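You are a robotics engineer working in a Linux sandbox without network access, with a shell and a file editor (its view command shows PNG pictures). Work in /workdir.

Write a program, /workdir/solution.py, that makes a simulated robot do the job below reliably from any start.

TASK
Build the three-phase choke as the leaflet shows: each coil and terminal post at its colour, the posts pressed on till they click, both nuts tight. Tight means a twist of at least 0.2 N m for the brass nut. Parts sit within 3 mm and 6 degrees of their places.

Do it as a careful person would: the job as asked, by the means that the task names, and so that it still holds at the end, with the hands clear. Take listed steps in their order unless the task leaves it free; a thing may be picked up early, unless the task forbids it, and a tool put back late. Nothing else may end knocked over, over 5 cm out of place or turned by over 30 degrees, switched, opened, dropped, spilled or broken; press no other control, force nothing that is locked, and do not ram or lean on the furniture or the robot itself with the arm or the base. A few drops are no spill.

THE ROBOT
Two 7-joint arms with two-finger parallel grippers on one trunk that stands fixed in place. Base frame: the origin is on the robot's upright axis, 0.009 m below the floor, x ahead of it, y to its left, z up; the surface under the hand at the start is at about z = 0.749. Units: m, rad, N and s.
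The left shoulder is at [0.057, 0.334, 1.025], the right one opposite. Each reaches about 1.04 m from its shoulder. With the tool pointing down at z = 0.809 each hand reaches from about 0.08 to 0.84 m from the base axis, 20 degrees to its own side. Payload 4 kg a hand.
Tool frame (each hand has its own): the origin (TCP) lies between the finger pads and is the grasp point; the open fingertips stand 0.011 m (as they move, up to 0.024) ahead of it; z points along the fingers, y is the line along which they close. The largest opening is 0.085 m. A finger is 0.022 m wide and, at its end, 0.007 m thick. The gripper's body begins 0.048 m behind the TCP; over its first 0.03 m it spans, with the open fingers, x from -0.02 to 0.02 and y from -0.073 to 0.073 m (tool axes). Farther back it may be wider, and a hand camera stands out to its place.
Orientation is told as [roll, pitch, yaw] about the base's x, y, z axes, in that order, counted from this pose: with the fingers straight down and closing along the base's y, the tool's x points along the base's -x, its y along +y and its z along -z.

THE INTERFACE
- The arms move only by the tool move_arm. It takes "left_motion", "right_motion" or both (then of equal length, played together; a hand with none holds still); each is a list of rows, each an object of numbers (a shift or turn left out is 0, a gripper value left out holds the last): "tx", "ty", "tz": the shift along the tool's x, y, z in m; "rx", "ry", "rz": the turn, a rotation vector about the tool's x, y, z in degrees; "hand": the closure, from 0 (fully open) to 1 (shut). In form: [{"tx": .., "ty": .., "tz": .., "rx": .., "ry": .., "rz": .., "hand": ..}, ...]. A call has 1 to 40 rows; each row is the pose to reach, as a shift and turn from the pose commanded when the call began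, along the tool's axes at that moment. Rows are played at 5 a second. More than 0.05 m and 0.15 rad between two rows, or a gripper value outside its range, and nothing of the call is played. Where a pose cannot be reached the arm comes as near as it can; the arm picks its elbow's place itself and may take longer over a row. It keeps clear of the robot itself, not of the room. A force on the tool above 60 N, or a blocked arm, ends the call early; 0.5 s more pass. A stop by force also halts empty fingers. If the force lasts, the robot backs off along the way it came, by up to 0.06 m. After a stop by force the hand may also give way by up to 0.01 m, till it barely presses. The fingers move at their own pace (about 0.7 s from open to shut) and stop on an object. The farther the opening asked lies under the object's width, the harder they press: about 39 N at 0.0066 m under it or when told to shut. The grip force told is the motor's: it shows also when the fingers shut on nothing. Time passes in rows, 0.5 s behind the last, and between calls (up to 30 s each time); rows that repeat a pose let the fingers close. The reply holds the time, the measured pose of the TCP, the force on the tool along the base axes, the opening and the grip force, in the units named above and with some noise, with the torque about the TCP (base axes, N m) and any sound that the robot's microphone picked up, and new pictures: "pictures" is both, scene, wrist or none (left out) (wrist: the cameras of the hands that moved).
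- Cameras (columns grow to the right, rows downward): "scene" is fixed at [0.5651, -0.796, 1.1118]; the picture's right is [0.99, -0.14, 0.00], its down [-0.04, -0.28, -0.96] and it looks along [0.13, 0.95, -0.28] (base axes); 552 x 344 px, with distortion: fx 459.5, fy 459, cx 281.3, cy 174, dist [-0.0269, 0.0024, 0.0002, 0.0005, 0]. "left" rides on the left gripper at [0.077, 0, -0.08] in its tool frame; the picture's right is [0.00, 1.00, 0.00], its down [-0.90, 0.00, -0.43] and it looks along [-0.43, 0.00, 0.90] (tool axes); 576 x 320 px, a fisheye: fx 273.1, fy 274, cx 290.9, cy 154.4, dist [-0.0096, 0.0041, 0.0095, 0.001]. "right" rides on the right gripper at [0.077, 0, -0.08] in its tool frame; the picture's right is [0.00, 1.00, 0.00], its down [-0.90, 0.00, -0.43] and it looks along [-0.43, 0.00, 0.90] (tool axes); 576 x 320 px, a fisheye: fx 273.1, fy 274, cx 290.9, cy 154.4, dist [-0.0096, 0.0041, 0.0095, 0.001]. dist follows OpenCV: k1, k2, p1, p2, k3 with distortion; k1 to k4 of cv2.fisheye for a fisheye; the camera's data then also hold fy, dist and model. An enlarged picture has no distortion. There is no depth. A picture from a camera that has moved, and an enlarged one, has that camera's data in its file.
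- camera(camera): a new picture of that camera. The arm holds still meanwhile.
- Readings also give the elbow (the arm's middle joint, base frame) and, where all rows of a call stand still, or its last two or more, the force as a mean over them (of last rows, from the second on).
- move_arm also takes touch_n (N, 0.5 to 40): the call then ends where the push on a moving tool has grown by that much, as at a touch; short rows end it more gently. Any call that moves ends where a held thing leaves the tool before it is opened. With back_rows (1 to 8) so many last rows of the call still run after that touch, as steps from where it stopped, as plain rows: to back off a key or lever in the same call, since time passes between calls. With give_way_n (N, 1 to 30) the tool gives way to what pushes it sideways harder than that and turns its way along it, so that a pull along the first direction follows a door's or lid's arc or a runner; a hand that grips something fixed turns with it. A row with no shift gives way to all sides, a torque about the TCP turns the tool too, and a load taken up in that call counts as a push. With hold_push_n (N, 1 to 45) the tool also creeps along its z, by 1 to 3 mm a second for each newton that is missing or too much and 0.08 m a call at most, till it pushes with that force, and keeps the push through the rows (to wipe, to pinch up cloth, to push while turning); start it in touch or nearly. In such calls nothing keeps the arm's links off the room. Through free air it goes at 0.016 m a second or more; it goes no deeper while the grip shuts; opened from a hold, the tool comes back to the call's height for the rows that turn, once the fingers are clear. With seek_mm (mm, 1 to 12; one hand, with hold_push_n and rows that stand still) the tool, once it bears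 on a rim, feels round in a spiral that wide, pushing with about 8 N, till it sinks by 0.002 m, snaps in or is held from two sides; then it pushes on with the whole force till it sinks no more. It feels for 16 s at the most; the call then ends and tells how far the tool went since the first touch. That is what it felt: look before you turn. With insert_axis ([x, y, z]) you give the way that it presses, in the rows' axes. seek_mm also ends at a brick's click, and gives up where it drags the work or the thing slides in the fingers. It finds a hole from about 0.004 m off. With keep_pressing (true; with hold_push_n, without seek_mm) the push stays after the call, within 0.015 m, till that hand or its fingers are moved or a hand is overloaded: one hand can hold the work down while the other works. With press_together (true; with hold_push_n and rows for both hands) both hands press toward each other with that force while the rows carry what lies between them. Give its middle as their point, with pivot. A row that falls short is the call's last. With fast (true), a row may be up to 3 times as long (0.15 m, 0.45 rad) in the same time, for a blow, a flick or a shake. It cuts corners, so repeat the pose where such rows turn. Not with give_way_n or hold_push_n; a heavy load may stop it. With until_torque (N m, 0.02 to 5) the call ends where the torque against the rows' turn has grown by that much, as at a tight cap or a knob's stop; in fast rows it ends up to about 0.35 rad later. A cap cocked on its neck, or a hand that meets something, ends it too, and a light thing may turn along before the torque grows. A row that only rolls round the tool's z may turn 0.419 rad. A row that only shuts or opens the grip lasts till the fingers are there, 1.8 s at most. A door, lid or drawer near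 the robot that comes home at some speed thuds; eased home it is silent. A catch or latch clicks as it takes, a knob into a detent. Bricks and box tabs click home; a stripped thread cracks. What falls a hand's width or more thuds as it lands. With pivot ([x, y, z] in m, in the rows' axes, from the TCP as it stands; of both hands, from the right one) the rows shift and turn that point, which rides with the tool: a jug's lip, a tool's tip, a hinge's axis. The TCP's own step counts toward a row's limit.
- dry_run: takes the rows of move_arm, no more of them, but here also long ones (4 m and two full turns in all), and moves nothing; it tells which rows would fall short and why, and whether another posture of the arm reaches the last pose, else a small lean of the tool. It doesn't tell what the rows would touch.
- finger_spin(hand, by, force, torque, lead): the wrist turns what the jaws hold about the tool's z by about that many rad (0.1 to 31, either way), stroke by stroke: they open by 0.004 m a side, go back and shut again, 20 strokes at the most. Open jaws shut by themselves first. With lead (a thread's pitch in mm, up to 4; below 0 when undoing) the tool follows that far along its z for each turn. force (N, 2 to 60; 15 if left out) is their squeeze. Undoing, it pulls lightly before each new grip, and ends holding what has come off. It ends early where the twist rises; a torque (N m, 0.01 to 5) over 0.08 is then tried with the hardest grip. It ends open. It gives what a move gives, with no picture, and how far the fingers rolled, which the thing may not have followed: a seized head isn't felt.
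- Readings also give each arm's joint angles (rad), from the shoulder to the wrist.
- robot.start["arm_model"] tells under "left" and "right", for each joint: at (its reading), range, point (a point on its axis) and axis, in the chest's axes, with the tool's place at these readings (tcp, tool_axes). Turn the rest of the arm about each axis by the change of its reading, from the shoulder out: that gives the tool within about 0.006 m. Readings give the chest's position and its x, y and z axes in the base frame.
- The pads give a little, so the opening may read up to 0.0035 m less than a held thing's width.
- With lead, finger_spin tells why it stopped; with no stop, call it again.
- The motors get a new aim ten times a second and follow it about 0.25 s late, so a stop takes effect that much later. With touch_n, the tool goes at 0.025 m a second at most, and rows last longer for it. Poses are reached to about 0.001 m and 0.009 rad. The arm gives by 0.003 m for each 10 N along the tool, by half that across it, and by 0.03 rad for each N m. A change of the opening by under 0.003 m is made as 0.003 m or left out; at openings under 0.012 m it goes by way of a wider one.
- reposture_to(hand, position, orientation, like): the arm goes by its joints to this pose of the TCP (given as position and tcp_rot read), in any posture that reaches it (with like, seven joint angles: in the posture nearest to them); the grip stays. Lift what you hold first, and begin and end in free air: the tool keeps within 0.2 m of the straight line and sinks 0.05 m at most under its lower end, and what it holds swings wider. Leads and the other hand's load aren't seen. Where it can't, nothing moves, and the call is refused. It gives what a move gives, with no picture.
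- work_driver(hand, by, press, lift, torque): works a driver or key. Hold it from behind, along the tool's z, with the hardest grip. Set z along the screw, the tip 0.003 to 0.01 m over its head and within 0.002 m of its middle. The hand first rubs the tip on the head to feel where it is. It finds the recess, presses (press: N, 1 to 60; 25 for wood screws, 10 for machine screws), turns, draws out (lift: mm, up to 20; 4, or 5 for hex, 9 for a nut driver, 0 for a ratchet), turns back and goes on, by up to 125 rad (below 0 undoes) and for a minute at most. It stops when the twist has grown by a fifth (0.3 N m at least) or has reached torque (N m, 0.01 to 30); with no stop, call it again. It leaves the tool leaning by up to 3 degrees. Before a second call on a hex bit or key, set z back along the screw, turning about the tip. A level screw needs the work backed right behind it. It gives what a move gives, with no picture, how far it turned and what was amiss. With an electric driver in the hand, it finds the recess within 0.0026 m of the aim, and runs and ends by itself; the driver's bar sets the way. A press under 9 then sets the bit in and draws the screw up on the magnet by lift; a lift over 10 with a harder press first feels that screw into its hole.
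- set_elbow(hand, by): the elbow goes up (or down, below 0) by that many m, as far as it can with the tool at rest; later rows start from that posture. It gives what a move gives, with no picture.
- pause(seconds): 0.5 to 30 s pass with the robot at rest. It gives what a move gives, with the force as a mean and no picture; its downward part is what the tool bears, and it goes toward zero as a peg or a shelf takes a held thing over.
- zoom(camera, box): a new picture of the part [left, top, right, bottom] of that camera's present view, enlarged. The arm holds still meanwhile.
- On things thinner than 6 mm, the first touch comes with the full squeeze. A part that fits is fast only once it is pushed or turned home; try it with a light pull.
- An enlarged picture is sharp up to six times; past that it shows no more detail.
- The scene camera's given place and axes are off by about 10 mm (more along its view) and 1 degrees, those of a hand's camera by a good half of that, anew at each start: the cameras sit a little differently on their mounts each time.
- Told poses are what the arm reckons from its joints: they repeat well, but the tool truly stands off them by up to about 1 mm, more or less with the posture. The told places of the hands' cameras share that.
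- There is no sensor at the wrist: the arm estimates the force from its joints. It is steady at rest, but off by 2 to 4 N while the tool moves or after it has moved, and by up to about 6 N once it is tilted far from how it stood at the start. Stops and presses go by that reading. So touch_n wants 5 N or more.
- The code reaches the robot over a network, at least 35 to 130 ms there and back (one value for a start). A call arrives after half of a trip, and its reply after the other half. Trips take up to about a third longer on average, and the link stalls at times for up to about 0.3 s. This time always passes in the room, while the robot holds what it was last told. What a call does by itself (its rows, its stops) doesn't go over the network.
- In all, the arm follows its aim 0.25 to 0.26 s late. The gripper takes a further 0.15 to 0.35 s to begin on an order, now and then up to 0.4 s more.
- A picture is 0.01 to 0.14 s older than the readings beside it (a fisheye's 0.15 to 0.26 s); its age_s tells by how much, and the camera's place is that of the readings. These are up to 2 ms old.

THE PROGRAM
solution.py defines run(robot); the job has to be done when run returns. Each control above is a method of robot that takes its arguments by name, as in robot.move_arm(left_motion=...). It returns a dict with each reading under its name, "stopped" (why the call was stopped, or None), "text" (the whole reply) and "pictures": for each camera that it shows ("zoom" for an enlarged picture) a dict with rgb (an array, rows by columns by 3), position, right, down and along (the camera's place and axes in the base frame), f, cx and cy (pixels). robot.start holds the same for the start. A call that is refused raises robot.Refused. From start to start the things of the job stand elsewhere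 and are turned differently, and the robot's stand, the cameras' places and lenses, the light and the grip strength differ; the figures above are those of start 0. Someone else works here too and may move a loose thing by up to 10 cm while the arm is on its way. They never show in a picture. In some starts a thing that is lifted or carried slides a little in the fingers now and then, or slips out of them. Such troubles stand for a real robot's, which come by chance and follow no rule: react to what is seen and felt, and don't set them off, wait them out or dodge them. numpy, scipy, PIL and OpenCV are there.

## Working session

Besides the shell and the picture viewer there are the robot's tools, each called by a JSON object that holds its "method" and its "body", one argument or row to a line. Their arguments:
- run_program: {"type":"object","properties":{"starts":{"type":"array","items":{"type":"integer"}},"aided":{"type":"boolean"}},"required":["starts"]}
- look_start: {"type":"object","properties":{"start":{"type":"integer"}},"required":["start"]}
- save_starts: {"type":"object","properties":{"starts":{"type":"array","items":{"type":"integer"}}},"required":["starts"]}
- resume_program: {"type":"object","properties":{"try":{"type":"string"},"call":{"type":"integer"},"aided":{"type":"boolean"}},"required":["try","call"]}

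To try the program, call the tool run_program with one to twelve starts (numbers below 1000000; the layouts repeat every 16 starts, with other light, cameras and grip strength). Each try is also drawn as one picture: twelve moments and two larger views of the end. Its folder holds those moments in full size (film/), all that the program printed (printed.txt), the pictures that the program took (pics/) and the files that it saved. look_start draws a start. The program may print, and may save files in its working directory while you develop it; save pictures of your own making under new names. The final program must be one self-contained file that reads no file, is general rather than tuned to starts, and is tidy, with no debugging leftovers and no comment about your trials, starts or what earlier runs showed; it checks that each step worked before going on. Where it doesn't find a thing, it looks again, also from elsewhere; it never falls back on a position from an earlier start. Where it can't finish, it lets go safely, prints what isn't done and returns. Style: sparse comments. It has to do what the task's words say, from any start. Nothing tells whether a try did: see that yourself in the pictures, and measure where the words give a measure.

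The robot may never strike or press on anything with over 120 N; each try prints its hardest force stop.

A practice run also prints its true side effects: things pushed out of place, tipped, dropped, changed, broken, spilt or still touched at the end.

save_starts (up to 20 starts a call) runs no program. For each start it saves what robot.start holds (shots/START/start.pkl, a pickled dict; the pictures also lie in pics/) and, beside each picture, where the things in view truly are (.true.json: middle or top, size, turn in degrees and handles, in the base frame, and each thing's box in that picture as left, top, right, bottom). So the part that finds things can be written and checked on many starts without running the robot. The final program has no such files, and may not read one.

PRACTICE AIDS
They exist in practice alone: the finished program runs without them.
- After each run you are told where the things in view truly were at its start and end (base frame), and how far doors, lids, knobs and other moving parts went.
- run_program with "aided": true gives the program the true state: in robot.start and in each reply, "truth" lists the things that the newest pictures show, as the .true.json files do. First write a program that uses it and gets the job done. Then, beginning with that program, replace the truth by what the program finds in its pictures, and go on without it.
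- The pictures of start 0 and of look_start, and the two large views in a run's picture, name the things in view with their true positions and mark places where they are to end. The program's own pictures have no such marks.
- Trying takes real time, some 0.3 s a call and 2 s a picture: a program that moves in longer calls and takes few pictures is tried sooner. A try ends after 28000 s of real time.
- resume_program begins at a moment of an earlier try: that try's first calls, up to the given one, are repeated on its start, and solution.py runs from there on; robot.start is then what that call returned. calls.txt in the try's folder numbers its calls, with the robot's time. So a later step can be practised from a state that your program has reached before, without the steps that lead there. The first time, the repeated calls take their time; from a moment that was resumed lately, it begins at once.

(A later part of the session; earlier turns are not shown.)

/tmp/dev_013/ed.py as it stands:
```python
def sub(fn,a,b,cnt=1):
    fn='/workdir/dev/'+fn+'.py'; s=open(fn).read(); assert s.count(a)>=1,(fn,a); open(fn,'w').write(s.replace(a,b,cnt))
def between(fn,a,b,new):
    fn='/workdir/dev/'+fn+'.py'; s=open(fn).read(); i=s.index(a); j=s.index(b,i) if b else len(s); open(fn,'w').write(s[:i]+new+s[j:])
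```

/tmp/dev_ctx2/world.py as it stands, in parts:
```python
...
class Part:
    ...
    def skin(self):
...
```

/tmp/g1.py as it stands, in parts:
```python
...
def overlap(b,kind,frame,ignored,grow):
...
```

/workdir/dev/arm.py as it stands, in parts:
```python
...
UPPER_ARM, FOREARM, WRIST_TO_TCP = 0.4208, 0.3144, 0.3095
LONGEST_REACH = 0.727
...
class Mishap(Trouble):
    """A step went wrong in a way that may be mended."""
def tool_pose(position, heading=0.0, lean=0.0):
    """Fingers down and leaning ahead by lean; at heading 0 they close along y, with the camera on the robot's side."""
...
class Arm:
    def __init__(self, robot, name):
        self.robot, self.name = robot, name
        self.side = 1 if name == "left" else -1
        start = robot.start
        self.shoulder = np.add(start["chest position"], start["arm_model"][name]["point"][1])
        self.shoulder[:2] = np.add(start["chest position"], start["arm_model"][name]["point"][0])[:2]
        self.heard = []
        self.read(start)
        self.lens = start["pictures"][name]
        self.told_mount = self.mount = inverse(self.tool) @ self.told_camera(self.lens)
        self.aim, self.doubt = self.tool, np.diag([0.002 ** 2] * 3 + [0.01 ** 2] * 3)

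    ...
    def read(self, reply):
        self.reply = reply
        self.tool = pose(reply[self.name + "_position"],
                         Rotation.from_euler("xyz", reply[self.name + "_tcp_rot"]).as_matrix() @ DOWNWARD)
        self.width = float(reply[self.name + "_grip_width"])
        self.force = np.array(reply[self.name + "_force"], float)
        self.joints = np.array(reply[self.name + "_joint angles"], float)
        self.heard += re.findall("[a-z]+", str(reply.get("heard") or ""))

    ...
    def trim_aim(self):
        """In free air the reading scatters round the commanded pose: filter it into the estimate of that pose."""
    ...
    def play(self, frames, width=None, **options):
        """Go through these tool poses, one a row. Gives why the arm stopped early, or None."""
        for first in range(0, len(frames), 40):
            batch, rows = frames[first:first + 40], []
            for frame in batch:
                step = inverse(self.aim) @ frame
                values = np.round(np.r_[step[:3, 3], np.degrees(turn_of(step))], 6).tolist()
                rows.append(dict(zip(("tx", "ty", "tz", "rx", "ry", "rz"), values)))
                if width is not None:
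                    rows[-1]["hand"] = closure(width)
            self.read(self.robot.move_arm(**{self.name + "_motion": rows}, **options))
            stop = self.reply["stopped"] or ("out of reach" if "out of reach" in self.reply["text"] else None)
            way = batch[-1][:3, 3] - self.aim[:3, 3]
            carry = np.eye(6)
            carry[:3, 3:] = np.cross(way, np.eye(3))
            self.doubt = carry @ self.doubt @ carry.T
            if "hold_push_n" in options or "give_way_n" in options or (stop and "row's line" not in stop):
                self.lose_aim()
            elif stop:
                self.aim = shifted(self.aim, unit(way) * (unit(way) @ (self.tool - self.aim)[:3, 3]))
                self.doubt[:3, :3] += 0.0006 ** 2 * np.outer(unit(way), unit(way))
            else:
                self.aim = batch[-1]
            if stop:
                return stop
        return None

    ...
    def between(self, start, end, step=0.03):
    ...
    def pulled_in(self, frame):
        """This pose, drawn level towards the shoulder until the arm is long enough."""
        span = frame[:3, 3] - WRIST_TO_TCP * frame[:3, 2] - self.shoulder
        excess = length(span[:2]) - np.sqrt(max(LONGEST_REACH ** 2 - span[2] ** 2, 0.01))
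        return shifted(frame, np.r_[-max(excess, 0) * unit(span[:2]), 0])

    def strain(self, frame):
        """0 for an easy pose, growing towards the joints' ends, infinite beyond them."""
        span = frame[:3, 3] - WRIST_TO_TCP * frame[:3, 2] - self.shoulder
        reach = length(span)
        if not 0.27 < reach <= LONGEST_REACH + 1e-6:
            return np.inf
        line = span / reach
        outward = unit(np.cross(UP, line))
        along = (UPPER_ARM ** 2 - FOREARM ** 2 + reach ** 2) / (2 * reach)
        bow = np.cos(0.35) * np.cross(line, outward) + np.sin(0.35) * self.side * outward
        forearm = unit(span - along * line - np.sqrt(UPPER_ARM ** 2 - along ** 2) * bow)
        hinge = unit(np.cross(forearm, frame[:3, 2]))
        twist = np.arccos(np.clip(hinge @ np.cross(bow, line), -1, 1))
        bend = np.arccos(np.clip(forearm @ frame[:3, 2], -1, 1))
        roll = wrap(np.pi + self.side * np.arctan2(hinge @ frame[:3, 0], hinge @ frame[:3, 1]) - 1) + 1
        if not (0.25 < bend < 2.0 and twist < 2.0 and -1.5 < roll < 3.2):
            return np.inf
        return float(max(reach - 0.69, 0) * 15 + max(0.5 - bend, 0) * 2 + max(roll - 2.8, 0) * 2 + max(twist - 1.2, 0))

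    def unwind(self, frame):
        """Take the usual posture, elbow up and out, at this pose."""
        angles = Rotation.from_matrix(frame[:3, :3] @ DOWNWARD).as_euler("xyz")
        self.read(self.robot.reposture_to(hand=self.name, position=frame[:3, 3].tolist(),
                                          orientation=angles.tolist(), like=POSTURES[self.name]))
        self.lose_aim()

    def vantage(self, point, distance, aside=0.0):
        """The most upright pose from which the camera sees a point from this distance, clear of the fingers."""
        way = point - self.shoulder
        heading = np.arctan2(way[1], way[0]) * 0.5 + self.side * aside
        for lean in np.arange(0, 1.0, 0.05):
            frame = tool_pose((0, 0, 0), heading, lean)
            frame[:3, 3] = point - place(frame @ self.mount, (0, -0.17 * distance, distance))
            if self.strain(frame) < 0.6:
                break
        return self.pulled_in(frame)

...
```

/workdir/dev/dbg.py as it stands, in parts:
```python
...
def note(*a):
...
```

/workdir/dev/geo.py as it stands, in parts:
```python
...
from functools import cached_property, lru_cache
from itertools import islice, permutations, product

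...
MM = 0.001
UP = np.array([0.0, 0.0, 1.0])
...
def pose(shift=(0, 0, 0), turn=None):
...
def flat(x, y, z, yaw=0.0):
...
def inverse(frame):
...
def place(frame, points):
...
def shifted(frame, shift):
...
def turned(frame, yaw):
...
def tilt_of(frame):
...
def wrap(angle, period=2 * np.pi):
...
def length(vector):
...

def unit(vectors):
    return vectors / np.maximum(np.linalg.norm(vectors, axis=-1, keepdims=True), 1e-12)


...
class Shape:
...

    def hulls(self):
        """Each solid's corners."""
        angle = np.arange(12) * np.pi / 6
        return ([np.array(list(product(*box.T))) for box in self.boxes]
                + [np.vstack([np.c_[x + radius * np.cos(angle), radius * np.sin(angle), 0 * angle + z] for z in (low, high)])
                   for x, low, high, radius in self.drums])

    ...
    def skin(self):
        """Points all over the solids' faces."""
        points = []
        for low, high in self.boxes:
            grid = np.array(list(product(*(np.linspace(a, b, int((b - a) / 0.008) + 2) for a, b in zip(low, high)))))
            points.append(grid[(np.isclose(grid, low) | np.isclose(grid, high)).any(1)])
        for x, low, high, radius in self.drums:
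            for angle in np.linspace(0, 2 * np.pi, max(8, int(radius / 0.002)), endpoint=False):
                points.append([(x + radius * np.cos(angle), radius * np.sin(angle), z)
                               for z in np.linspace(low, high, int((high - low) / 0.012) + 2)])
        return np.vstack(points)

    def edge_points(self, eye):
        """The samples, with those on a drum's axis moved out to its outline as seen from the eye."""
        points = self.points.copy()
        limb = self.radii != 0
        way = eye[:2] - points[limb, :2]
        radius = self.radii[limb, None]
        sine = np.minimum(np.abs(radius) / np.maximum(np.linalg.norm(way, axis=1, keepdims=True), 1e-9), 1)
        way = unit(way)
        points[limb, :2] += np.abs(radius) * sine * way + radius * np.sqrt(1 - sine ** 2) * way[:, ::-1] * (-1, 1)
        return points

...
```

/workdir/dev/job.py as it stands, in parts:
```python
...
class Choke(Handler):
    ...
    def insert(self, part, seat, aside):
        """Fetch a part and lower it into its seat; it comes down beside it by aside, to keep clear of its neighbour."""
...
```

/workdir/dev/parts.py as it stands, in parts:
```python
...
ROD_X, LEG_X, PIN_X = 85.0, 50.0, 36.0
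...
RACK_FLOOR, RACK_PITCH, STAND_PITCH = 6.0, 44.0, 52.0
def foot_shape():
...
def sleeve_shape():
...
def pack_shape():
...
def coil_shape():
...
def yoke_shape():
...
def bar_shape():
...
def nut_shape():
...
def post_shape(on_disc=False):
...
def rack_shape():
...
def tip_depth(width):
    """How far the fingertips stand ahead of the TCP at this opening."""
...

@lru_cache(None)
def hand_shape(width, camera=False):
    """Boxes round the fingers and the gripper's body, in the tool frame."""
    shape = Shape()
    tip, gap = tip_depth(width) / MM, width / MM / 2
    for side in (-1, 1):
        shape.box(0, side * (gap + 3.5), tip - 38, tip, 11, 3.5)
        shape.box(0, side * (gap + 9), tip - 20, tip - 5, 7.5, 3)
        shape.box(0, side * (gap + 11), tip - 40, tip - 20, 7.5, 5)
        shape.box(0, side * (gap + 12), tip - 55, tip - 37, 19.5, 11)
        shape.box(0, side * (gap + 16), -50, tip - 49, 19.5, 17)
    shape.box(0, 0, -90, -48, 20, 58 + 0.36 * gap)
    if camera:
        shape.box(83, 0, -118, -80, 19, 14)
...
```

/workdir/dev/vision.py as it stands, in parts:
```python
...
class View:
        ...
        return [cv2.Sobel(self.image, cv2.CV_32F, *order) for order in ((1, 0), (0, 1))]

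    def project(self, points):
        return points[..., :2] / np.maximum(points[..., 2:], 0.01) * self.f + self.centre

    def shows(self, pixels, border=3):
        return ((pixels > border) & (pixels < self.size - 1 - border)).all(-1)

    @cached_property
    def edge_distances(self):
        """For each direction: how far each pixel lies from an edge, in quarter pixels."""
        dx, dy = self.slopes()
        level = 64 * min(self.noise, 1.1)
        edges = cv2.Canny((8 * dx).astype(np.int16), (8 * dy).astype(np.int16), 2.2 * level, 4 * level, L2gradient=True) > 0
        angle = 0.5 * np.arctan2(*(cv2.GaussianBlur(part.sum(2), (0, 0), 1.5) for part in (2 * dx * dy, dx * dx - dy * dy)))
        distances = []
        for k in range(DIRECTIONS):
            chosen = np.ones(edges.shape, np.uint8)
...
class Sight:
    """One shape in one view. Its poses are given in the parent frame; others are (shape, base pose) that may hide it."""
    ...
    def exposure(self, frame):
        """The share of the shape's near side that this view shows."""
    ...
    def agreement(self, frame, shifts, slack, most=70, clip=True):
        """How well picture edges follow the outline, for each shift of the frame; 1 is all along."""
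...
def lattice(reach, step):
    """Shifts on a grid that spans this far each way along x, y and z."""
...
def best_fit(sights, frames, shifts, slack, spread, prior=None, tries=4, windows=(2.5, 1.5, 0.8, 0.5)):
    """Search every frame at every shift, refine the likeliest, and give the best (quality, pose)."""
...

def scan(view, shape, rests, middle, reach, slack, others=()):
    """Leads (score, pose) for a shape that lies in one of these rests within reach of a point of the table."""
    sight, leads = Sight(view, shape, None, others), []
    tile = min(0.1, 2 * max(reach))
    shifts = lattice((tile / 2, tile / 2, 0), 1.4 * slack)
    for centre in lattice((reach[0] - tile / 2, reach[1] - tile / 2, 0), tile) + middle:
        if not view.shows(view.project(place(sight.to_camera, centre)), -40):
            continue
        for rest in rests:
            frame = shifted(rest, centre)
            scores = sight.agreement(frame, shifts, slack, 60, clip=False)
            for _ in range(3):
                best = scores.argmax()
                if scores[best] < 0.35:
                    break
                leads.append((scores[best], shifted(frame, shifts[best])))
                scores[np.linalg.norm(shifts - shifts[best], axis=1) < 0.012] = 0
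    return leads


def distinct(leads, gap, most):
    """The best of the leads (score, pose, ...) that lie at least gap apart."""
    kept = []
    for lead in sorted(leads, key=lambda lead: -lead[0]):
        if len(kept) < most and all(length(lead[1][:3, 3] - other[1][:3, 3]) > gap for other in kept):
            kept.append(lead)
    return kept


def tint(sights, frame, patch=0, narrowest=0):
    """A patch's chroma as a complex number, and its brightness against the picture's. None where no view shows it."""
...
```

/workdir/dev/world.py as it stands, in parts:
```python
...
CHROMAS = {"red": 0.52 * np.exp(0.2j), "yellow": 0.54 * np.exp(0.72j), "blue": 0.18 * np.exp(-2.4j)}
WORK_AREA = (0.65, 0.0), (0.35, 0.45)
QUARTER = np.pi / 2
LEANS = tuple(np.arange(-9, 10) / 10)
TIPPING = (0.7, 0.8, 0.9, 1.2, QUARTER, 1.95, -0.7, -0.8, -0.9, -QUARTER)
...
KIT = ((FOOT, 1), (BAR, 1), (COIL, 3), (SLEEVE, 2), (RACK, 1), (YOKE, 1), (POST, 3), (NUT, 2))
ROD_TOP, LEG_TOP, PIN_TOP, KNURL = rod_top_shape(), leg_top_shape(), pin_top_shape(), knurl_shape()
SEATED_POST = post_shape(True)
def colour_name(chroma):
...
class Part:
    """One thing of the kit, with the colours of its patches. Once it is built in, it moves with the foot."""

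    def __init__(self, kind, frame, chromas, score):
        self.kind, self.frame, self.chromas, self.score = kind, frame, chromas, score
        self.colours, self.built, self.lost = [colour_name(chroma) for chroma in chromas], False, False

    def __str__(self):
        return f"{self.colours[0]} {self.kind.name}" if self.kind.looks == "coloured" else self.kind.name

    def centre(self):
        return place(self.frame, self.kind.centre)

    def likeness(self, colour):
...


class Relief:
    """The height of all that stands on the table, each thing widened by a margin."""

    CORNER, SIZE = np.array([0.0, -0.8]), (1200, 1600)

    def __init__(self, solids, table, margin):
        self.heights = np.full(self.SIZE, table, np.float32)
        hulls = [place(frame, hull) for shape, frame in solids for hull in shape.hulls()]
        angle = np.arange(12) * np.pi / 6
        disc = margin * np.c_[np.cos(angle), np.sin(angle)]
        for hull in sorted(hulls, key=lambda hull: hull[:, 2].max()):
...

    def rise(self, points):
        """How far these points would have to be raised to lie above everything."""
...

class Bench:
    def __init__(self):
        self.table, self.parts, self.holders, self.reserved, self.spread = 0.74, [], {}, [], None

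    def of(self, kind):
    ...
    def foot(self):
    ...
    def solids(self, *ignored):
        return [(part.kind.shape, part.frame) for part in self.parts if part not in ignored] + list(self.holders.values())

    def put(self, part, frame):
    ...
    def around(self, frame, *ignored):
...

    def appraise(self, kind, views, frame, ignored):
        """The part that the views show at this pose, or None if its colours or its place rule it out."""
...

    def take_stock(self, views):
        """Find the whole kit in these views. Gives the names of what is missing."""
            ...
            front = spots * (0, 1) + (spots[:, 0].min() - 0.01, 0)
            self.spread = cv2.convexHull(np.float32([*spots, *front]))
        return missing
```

```bash
cd /workdir && cp -r dev /tmp/dev_ctx3 && cat > /tmp/e1.py <<'E'
import sys; sys.path.insert(0,'/workdir/dev')
from ed import *
# ---- geo
between('geo','    def hulls(self):','    @cached_property\n    def skin','''    @lru_cache(None)
    def hulls(self, longest):
        """The corners of the solids, each cut into pieces no longer than this."""
        def cuts(low, high):
            ends = np.linspace(low, high, int((high - low) / longest) + 2)
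            return list(zip(ends, ends[1:]))

        angle = np.arange(12) * np.pi / 6
        return ([np.array(list(product(*piece))) for box in self.boxes for piece in product(*map(cuts, *box))]
                + [np.vstack([np.c_[x + radius * np.cos(angle), radius * np.sin(angle), 0 * angle + z] for z in piece])
                   for x, low, high, radius in self.drums for piece in cuts(low, high)])

''')
sub('geo','''            for angle in np.linspace(0, 2 * np.pi, max(8''','''            points.append([(x, 0, low)])
            for angle in np.linspace(0, 2 * np.pi, max(8''')
sub('geo','''    def edge_points(self, eye):''','''    def contains(self, points):
        return np.any([((points > low) & (points < high)).all(1) for low, high in self.boxes]
                      + [(np.hypot(points[:, 0] - x, points[:, 1]) < radius) & (points[:, 2] > low) & (points[:, 2] < high)
                         for x, low, high, radius in self.drums], axis=0)

    def edge_points(self, eye):''')
# ---- vision
between('vision','def scan(','def distinct','''def scan(view, shape, rests, middle, reach, slack, tile):
    """Leads (score, pose, view) for a shape that lies in one of these rests within reach of a point."""
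    sight, leads = Sight(view, shape), []
    shifts = lattice((tile / 2, tile / 2, 0), 1.4 * slack)
    for offset in product(*(np.arange(tile / 2 - span, span, tile) for span in reach), [0]):
        centre = middle + offset
        if not view.shows(view.project(place(sight.to_camera, centre)), -40):
            continue
        for rest in rests:
            frame = shifted(rest, centre)
            scores = sight.agreement(frame, shifts, slack, 60, clip=False)
            for _ in range(3):
                best = scores.argmax()
                if scores[best] < 0.35:
                    break
                leads.append((scores[best], shifted(frame, shifts[best]), view))
                scores[np.linalg.norm(shifts - shifts[best], axis=1) < 0.012] = 0
    return leads


''')
# ---- arm
sub('arm','''        self.heard = []
''','''        self.heard, self.barred = [], []
''')
sub('arm','''        self.heard += re''','''        self.elbow = np.array(reply[self.name + "_elbow"], float)
        self.heard += re''')
sub('arm','''        if stop:
            raise Mishap(f"the {self.name} arm stopped: {stop}")
        self.trim_aim()''','''        if stop == "out of reach":
            self.barred.append(frames[-1])
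        if stop:
            raise Mishap(f"the {self.name} arm stopped: {stop}")
        self.trim_aim()''')
between('arm','    def strain(self, frame):','    def unwind','''    def eased(self, frame):
        """A pose near this one that the arm can pass through: drawn in, and less leaned or turned if need be."""
        heading, lean = self.heading(frame)
        inward = np.sign(1.5 * self.side - heading)
        poses = (self.pulled_in(pose(frame[:3, 3], share * lean) @ tool_pose((0, 0, 0), heading + inward * turn))
                 for turn, share in product((0, 0.2, 0.4), (1, 0.75, 0.5, 0.25, 0)))
        return next((spot for spot in poses if self.strain(spot) < np.inf), self.pulled_in(frame))

    def usual_elbow(self, span):
        """Where the elbow stands from the shoulder when the wrist stands there by span."""
        line, reach = unit(span), length(span)
        outward = unit(np.cross(UP, line))
        along = min((UPPER_ARM ** 2 - FOREARM ** 2 + reach ** 2) / (2 * reach), UPPER_ARM)
        bow = np.cos(0.35) * np.cross(line, outward) + np.sin(0.35) * self.side * outward
        return along * line + np.sqrt(UPPER_ARM ** 2 - along ** 2) * bow

    def span(self, frame):
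        return frame[:3, 3] - WRIST_TO_TCP * frame[:3, 2] - self.shoulder

    def strain(self, frame):
        """0 for an easy pose, growing towards the joints' ends and where it has failed before, infinite beyond them."""
        span = self.span(frame)
        reach = length(span)
        if not 0.27 < reach <= LONGEST_REACH + 1e-6:
            return np.inf
        elbow = self.usual_elbow(span)
        forearm = unit(span - elbow)
        hinge = unit(np.cross(forearm, frame[:3, 2]))
        twist = np.arccos(np.clip(hinge @ unit(np.cross(elbow, span)), -1, 1))
        bend = np.arccos(np.clip(forearm @ frame[:3, 2], -1, 1))
        roll = wrap(np.pi + self.side * np.arctan2(hinge @ frame[:3, 0], hinge @ frame[:3, 1]) - 1) + 1
        if not (0.25 < bend < 2.0 and twist < 2.0 and -1.5 < roll < 3.2):
            return np.inf
        failures = sum(length((frame - other)[:2, 3]) < 0.012 and length((frame - other)[:3, :3]) < 0.25 for other in self.barred)
        return float(max(reach - 0.69, 0) * 15 + max(0.5 - bend, 0) * 2 + max(roll - 2.8, 0) * 2 + max(twist - 1.2, 0) + failures)

    def is_wound(self):
        """Whether the arm has drifted far from its usual posture."""
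        note("  posture", self.name, np.round(self.joints, 1), np.round(self.elbow - self.shoulder - self.usual_elbow(self.span(self.tool)), 2))  #dbg
        return (length(self.elbow - self.shoulder - self.usual_elbow(self.span(self.tool))) > 0.16
                or np.abs(self.joints[[0, 2, 4]]).max() > 1.8)

''')
sub('arm','''        span = frame[:3, 3] - WRIST_TO_TCP * frame[:3, 2] - self.shoulder
        excess''','''        span = self.span(frame)
        excess''')
sub('arm','''        heading = np.arctan2(way[1], way[0]) * 0.5 + self.side * aside
        for lean in np.arange(0, 1.0, 0.05):
            frame = tool_pose((0, 0, 0), heading, lean)
''','''        for lean in np.arange(0, 1.0, 0.05):
            frame = tool_pose((0, 0, 0), np.arctan2(way[1], way[0]) * 0.5, lean) @ flat(0, 0, 0, -self.side * aside)
''')
# ---- world
between('world','WORK_AREA =','ROD_TOP, LEG_TOP','''WORK_AREA, WHOLE_TABLE = ((0.65, 0.0), (0.35, 0.45)), ((0.6, 0.0), (0.4, 0.6))
QUARTER = np.pi / 2
LEANS = tuple(np.arange(-9, 10) / 10)


class Grasp:
    """A tool pose in a part's frame. The pads reach down to low (mm) and, if edge is given, no farther across than it."""

    def __init__(self, width, low, heading, lean, middle=0.0, edge=None, cost=0.0, room=12, base=np.eye(4)):
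        corner = 11 * (abs(np.cos(lean)) + abs(np.sin(lean)))
        ahead = max(middle - low - corner, 0) * np.tan(lean) if edge is None else edge - corner
        self.width, self.opening, self.cost = width * MM, (width + room) * MM, cost + abs(lean) + 0.3 * max(-lean, 0)
        self.frame = (base @ flat(0, 0, 0, heading) @ tool_pose((ahead * MM, 0, (low + corner) * MM), 0, lean)
                      @ pose((0, 0, 0.011 - tip_depth(self.width))))


def grasps(width, low, headings=(0.0,), leans=LEANS, **options):
    return [Grasp(width, low, heading, lean, **options) for heading in headings for lean in leans]


# A place (mm) where the fingers can close along one axis of a part, however it lies, reaching so deep below it.
Pinch = namedtuple("Pinch", "point axis width depth")


class Kind:
    """A sort of part. It looks the same in so many turns about its upright.

    Falls are the other ways it can lie on the table; brinks are tilts from which it drops back upright.
    """

    def __init__(self, name, shape, looks, turns, holds=(), pinches=(), falls=(), reversible=False, brinks=()):
        self.name, self.shape, self.looks, self.round = name, shape, looks, turns > 2
        self.grasps, self.pinches = sorted(holds, key=lambda grasp: grasp.cost), pinches
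        self.centre = np.array([0, 0, shape.skin[:, 2].max() / 2])
        self.core = np.array([hull.mean(0) for hull in shape.hulls(0.012)])
        self.falls = [self.resting(turn) for turn in falls]
        self.turns = [flat(0, 0, 0, 2 * np.pi * k / turns) for k in range(turns)]
        self.symmetries = self.turns + [self.resting((0, np.pi, 0)) @ turn for turn in self.turns if reversible]
        self.brinks = [self.resting(brink) @ turn for brink in brinks for turn in self.symmetries]

    def resting(self, turn):
        """The pose in which a part that is turned like this touches the table, its centre over the origin."""
        frame = pose(turn=turn)
        return shifted(frame, -np.r_[place(frame, self.centre)[:2], place(frame, self.shape.skin)[:, 2].min()])

    @cached_property
    def tumbles(self):
        """Poses with every side of the part up in turn."""
        ways = []
        for tilt in np.linspace(0, np.pi, 11):
            for spin in np.linspace(0, 2 * np.pi, 1 if self.round else max(1, 4 * round(5 * np.sin(tilt))), endpoint=False):
                way = self.resting(Rotation.from_euler("zy", (spin, tilt)).as_matrix())
                if all((way @ turn)[2, :3] @ other[2, :3] < 0.99 for other in ways for turn in self.symmetries):
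                    ways.append(way)
        return ways

    def grasps_from_above(self, frame):
        """The grasps that the pinches give on a part that lies like this."""
        for pinch in self.pinches:
            point, across = np.multiply(pinch.point, MM), frame[:3, "xyz".index(pinch.axis)]
            if abs(across[2]) < 0.6:
                level = unit(np.cross(across, UP))
                base = pose(point, frame[:3, :3].T @ np.c_[level, across, np.cross(level, across)])
                for lean in LEANS[1::2]:
                    for depth, cost in ((pinch.depth, 0.5), (2 + 2 * abs(np.sin(2 * lean)), 0.9)):
                        yield from grasps(pinch.width, -depth, (0, np.pi), (lean,), room=7, base=base,
                                          cost=cost + 10 * length(point - self.centre))


FOOT = Kind("foot", foot_shape(), "marked", 1, grasps(38.4, 8, (0, np.pi)))
BAR = Kind("clamp bar", bar_shape(), "marked", 1, grasps(38, 1.8, (0, np.pi)),
           [Pinch((x, 0, 9), "y", 38, 6) for x in (0, -45, 45)])
YOKE = Kind("yoke", yoke_shape(), "grey", 2, grasps(30, 2.5),
            [Pinch((x, 0, 10), axis, width, 8) for x in (0, 22) for axis, width in (("y", 30), ("z", 20))]
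            + [Pinch((0, 6, 10), "z", 20, 2)], [(QUARTER, 0, 0)], True, [(0.8, 0, 0), (-0.8, 0, 0)])
COIL = Kind("coil", coil_shape(), "coloured", 2, grasps(56, 22, middle=46) + grasps(46, 22, (QUARTER,), middle=46, cost=0.5),
            [Pinch((0, 0, 28), axis, width, 8) for axis, width in zip("xyz", (46, 56, 56))],
            [(QUARTER, 0, 0), (0, QUARTER, 0)], True)
PACK = Kind("pack", pack_shape(), "grey", 2, grasps(20, 50, (QUARTER,), LEANS[9:], edge=4),
            [Pinch((x, 0, z), "x", 20, 4.4) for x, z in ((0, 40), (0, 55), (0, 72), (LEG_X, 40))]
            + [Pinch((25, 0, 10), "z", 20, 4.4), Pinch((0, 0, 60), "y", 10, 8)], [(QUARTER, 0, 0)])
SLEEVE = Kind("sleeve", sleeve_shape(), "red", 24, grasps(15, 68, middle=84),
              [Pinch((0, 0, z), "y", 15, 6.9) for z in (55, 75, 93)], [(0, QUARTER, 0)], True)
NUT = Kind("nut", nut_shape(), "yellow", 24, grasps(25.3, 3),
           [Pinch((0, 0, 10.5), "y", 25.3, 7.5), Pinch((0, 0, 16.4), "y", 25.3, 11.8), Pinch((3.8, 0, 10.5), "y", 25.3, 4.9),
            Pinch((0, 0, 8), "z", 16, 8)], [(0, QUARTER, 0), (0, np.pi, 0)])
POST = Kind("post", post_shape(), "coloured", 24, grasps(20, 4.5),
            [Pinch((0, 0, 9.5), "y", 20, 7), Pinch((0, 0, 16.4), "y", 20, 9.3), Pinch((0, 0, 15), "z", 30, 7)], [(0, QUARTER, 0)])
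RACK = Kind("rack of packs", rack_shape(), "grey", 2)
KIT = ((FOOT, 1), (BAR, 1), (COIL, 3), (SLEEVE, 2), (RACK, 1), (YOKE, 1), (POST, 3), (NUT, 2))
''')
sub('world','''    """One thing of the kit, with the colours of its patches. Once it is built in, it moves with the foot."""

    def __init__(self, kind, frame, chromas, score):
        self.kind, self.frame, self.chromas, self.score = kind, frame, chromas, score
        self.colours, self.built, self.lost = [colour_name(chroma) for chroma in chromas], False, False
''','''    """One thing of the kit, with the colours of its patches.

    Once it is built in, it moves with the foot. A propped part rests on other things, at any tilt.
    """

    def __init__(self, kind, frame, chromas, score):
        self.kind, self.frame, self.chromas, self.score = kind, frame, chromas, score
        self.colours = [colour_name(chroma) for chroma in chromas]
        self.built = self.lost = self.propped = False
''')
sub('world','''        hulls = [place(frame, hull) for shape, frame in solids for hull in shape.hulls()]
''','''        hulls = [place(frame, hull) for shape, frame in solids
                 for hull in shape.hulls(1.0 if np.abs(frame[2, :3]).max() > 0.9995 else 0.012)]
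''')
sub('world','''        self.table, self.parts, self.holders, self.reserved, self.spread = 0.74, [], {}, [], None
''','''        self.table, self.parts, self.holders, self.reserved = 0.74, [], {}, []
        self.spread = self.far_edge = None
''')
sub('world','''        return [(part.kind.shape, part.frame) for part in self.parts if part not in ignored] + list(self.holders.values())
''','''        return ([(part.kind.shape, part.frame) for part in self.parts if part not in ignored and not part.lost]
                + list(self.holders.values()))
''')
between('world','    def appraise(','    def take_stock','''    def overlap(self, kind, frame, ignored):
        """The share of a part at this pose that would lie inside the table or other things."""
        points = place(frame, kind.core)
        inside = [shape.contains(place(inverse(at), points)) for shape, at in self.around(frame, *ignored)]
        return np.any(inside + [points[:, 2] < self.table - 0.004], axis=0).mean()

    @staticmethod
    def chromas(kind, sights, frame):
        """The colours of a part's patches at this pose, or None if they rule it out."""
        tints = [tint(sights, frame, patch) for patch in range(len(kind.shape.patches))]
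        if None in tints:
            return None
        (chroma, brightness), colours = tints[0], [colour_name(chroma) for chroma, _ in tints]
        grey = abs(chroma) < 0.45 if brightness < 0.85 else abs(chroma) < 0.12 and tilt_of(frame) > 0.1
        plausible = {"marked": len(set(colours)) == 3, "grey": grey, "coloured": True}.get(kind.looks, colours == [kind.looks])
        return [chroma for chroma, _ in tints] if plausible else None

    def appraise(self, kind, views, frame, ignored):
        """The part that the views show at this pose, or None if its colours or its place rule it out."""
        sights = [Sight(view, kind.shape, None, self.around(frame, *ignored)) for view in views]
        sights = [sight for sight in sights if sight.exposure(frame) > 0.3]
        chromas = self.chromas(kind, sights, frame)
        if not chromas or self.overlap(kind, frame, ignored) > 0.45:
            return None
        fits = [best_fit([sight], [frame], lattice((0.005, 0.005, 0), MM), MM, self.leeway(kind, frame), None, 1)
                for sight in sights]
        shares = np.array([sight.exposure(frame) for sight in sights])
        scores = np.array([score for score, _ in fits])
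        shift = np.average([(fit - frame)[:3, 3] for _, fit in fits], 0, shares * scores ** 2 + 1e-9)
        score = shares @ scores / max(shares.sum(), 0.6) - 0.15 * (1 - shares.max())
        return Part(kind, shifted(frame, shift), chromas, score)

    def leeway(self, kind, frame):
        """How freely a fit may move a part that rests on the table."""
        height = 0.0004 if self.of(FOOT) else 0.02
        return 0.02, 0.02, height, 0.002, 0.002, 1e-5 if kind.round and abs(frame[2, 2]) > 0.7 else 0.2

    def candidates(self, kind, views, middle, reach, ignored=(), fallen=False):
        """All that looks like this kind of part on the table within reach of a point, the likeliest first."""
        ways = [pose((0, 0, RACK_FLOOR * MM))] if kind in (PACK, SLEEVE) else []
        ways += [np.eye(4)] * (fallen or not ways) + kind.falls * fallen
        relief, found = self.relief(0, *ignored), []
        for way in ways:
            radius = np.linalg.norm(place(way, kind.shape.skin)[:, :2], axis=1).max()
            slack = float(np.clip(radius / 14, 0.0015, 0.004))
            upright = abs(way[2, 2]) > 0.7
            span = np.pi if upright else 2 * np.pi
            count = 1 if kind.round and upright else int(span * radius / slack / 2)
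            rests = [flat(0, 0, 0, span * k / count) @ way for k in range(count)]
            floor = self.table + (0.03 if kind in self.holders else 0.002)
            leads = [lead for view in views for lead in scan(view, kind.shape, rests, np.r_[middle[:2], self.table], reach, slack, 0.1)
                     if relief.rise(place(lead[1], kind.centre[None]) * (1, 1, 0)) < floor]
            turns = np.array([0] if count == 1 else [0, -0.4, 0.4]) * span / count
            for _, frame, view in distinct(leads, 0.008, 18):
                for half in ((0, np.pi) if kind is FOOT else (0,)):
                    _, fit = best_fit([Sight(view, kind.shape)], [turned(frame, half + turn) for turn in turns],
                                      lattice((3 * slack, 3 * slack, 0), slack / 2), slack / 2, self.leeway(kind, frame), None, 1,
                                      (slack / MM + 1, 2.5, 2.0, 1.5))
                    found.append(self.appraise(kind, views, fit, ignored))
        return likeliest(found)

    def fit_freely(self, kind, frames, view, views, ignored):
        """The part that fits best near one of these poses in one view, at the distance that the other views give."""
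        _, frame = best_fit([Sight(view, kind.shape)], frames, lattice((0.004, 0.004, 0), 0.002), 0.002, ANY_WAY, None,
                            min(len(frames), 6), (5, 4, 3, 2.5, 1.5))
        ray = unit(view.camera[:3, 3] - place(frame, kind.centre))
        sights = [Sight(other, kind.shape, None, self.around(frame, *ignored)) for other in views]
        _, frame = best_fit(sights, [frame], np.arange(-0.04, 0.06, 0.002)[:, None] * ray, 0.002, ANY_WAY, None, 2, (3, 2.5, 2, 1.5, 1))
        part = self.appraise(kind, views, frame, ignored)
        if part:
            part.score, part.propped = part.score - 0.05, True
        return part

    def strays(self, kind, views, middle, ignored):
        """As candidates, for a part that may have come to rest on other things, the choke among them."""
        radius = np.linalg.norm(kind.shape.skin - kind.centre, axis=1).max()
        slack = float(np.clip(radius / 14, 0.0015, 0.004))
        rests = [flat(0, 0, 0, yaw) @ way for way in kind.tumbles for yaw in np.arange(0, 2 * np.pi, 2 * slack / radius)]
        found = []
        for spot, height, reach, most in ((middle, 0.01, 0.15, 40), (self.foot.centre(), 0.09, 0.075, 15)):
            leads = [lead for view in views
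                     for lead in scan(view, kind.shape, rests, np.r_[spot[:2], self.table + height], (reach, reach), slack, 0.15)]
            leads = [(score, pose(place(frame, kind.centre)), frame, view) for score, frame, view in nlargest(1500, leads, first)
                     if self.chromas(kind, [Sight(view, kind.shape)], frame) and self.overlap(kind, frame, ignored) < 0.45]
            found += [self.fit_freely(kind, [frame], view, views, ignored) for *_, frame, view in distinct(leads, 0.008, most)]
        for part, view in product(likeliest(found)[:2], views):
            frames = [part.frame @ pose(kind.centre, turn) @ pose(-kind.centre) for turn in lattice((0.15, 0.15, 0.15 * (not kind.round)), 0.15)]
            found.append(self.fit_freely(kind, frames, view, views, ignored))
        return likeliest(found)

''')
sub('world','''class Relief:''','''def likeliest(parts):
    leads = [(part.score, pose(part.centre()), part) for part in parts if part and part.score > 0.42]
    return [part for *_, part in distinct(leads, 0.018, 12)]


class Relief:''')
sub('world','''LEANS = tuple''','''ANY_WAY = (0.02, 0.02, 0.02, 0.2, 0.2, 0.2)
LEANS = tuple''')
sub('world','''            self.spread = cv2.convexHull(np.float32([*spots, *front]))
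''','''            self.spread = cv2.convexHull(np.float32([*spots, *front]))
            self.far_edge = max(place(frame, shape.skin)[:, 0].max() for shape, frame in self.solids())
''')
sub('geo','from itertools','from heapq import nlargest\nfrom itertools')
sub('geo','def unit(vectors):','def first(items):\n    return items[0]\n\n\ndef unit(vectors):')
E
python3 /tmp/e1.py && grep -n "first" dev/arm.py dev/parts.py dev/world.py dev/hands.py | head -20
```

```text
dev/arm.py:69:        for first in range(0, len(frames), 40):
dev/arm.py:70:            batch, rows = frames[first:first + 40], []
dev/arm.py:147:        """Feel down to this height of the tool, slowly over the first careful metres and the last few mm."""
dev/arm.py:149:        first = min(careful, depth)
dev/arm.py:150:        middle = max(depth - first - 0.008, 0)
dev/arm.py:151:        legs = ((first, 0.0012), (middle, 0.004), (depth - first - middle, 0.0012))
dev/parts.py:192:        for way, first in ((-1, 5), (1, 50)):
dev/parts.py:193:            angle = np.radians(np.arange(first, 90, 12.0))
dev/world.py:223:        """All that looks like this kind of part on the table within reach of a point, the likeliest first."""
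dev/world.py:267:            leads = [(score, pose(place(frame, kind.centre)), frame, view) for score, frame, view in nlargest(1500, leads, first)
dev/world.py:291:                first, second = (part.frame[:2, 3] for part in self.of(SLEEVE))
dev/world.py:292:                frame = flat(*(first + second) / 2, self.table, np.arctan2(*(second - first)[::-1]))
dev/hands.py:225:        """Poses on the bare table, within the spread of the kit, where a part has room; roomy and near ones first."""
dev/hands.py:239:        """The first plan of a way to a goal on which the part is set down and taken anew so many times, or None."""
dev/hands.py:360:        """The first plan of the shortest way to a goal and how many stops that way has; or no plan."""
```

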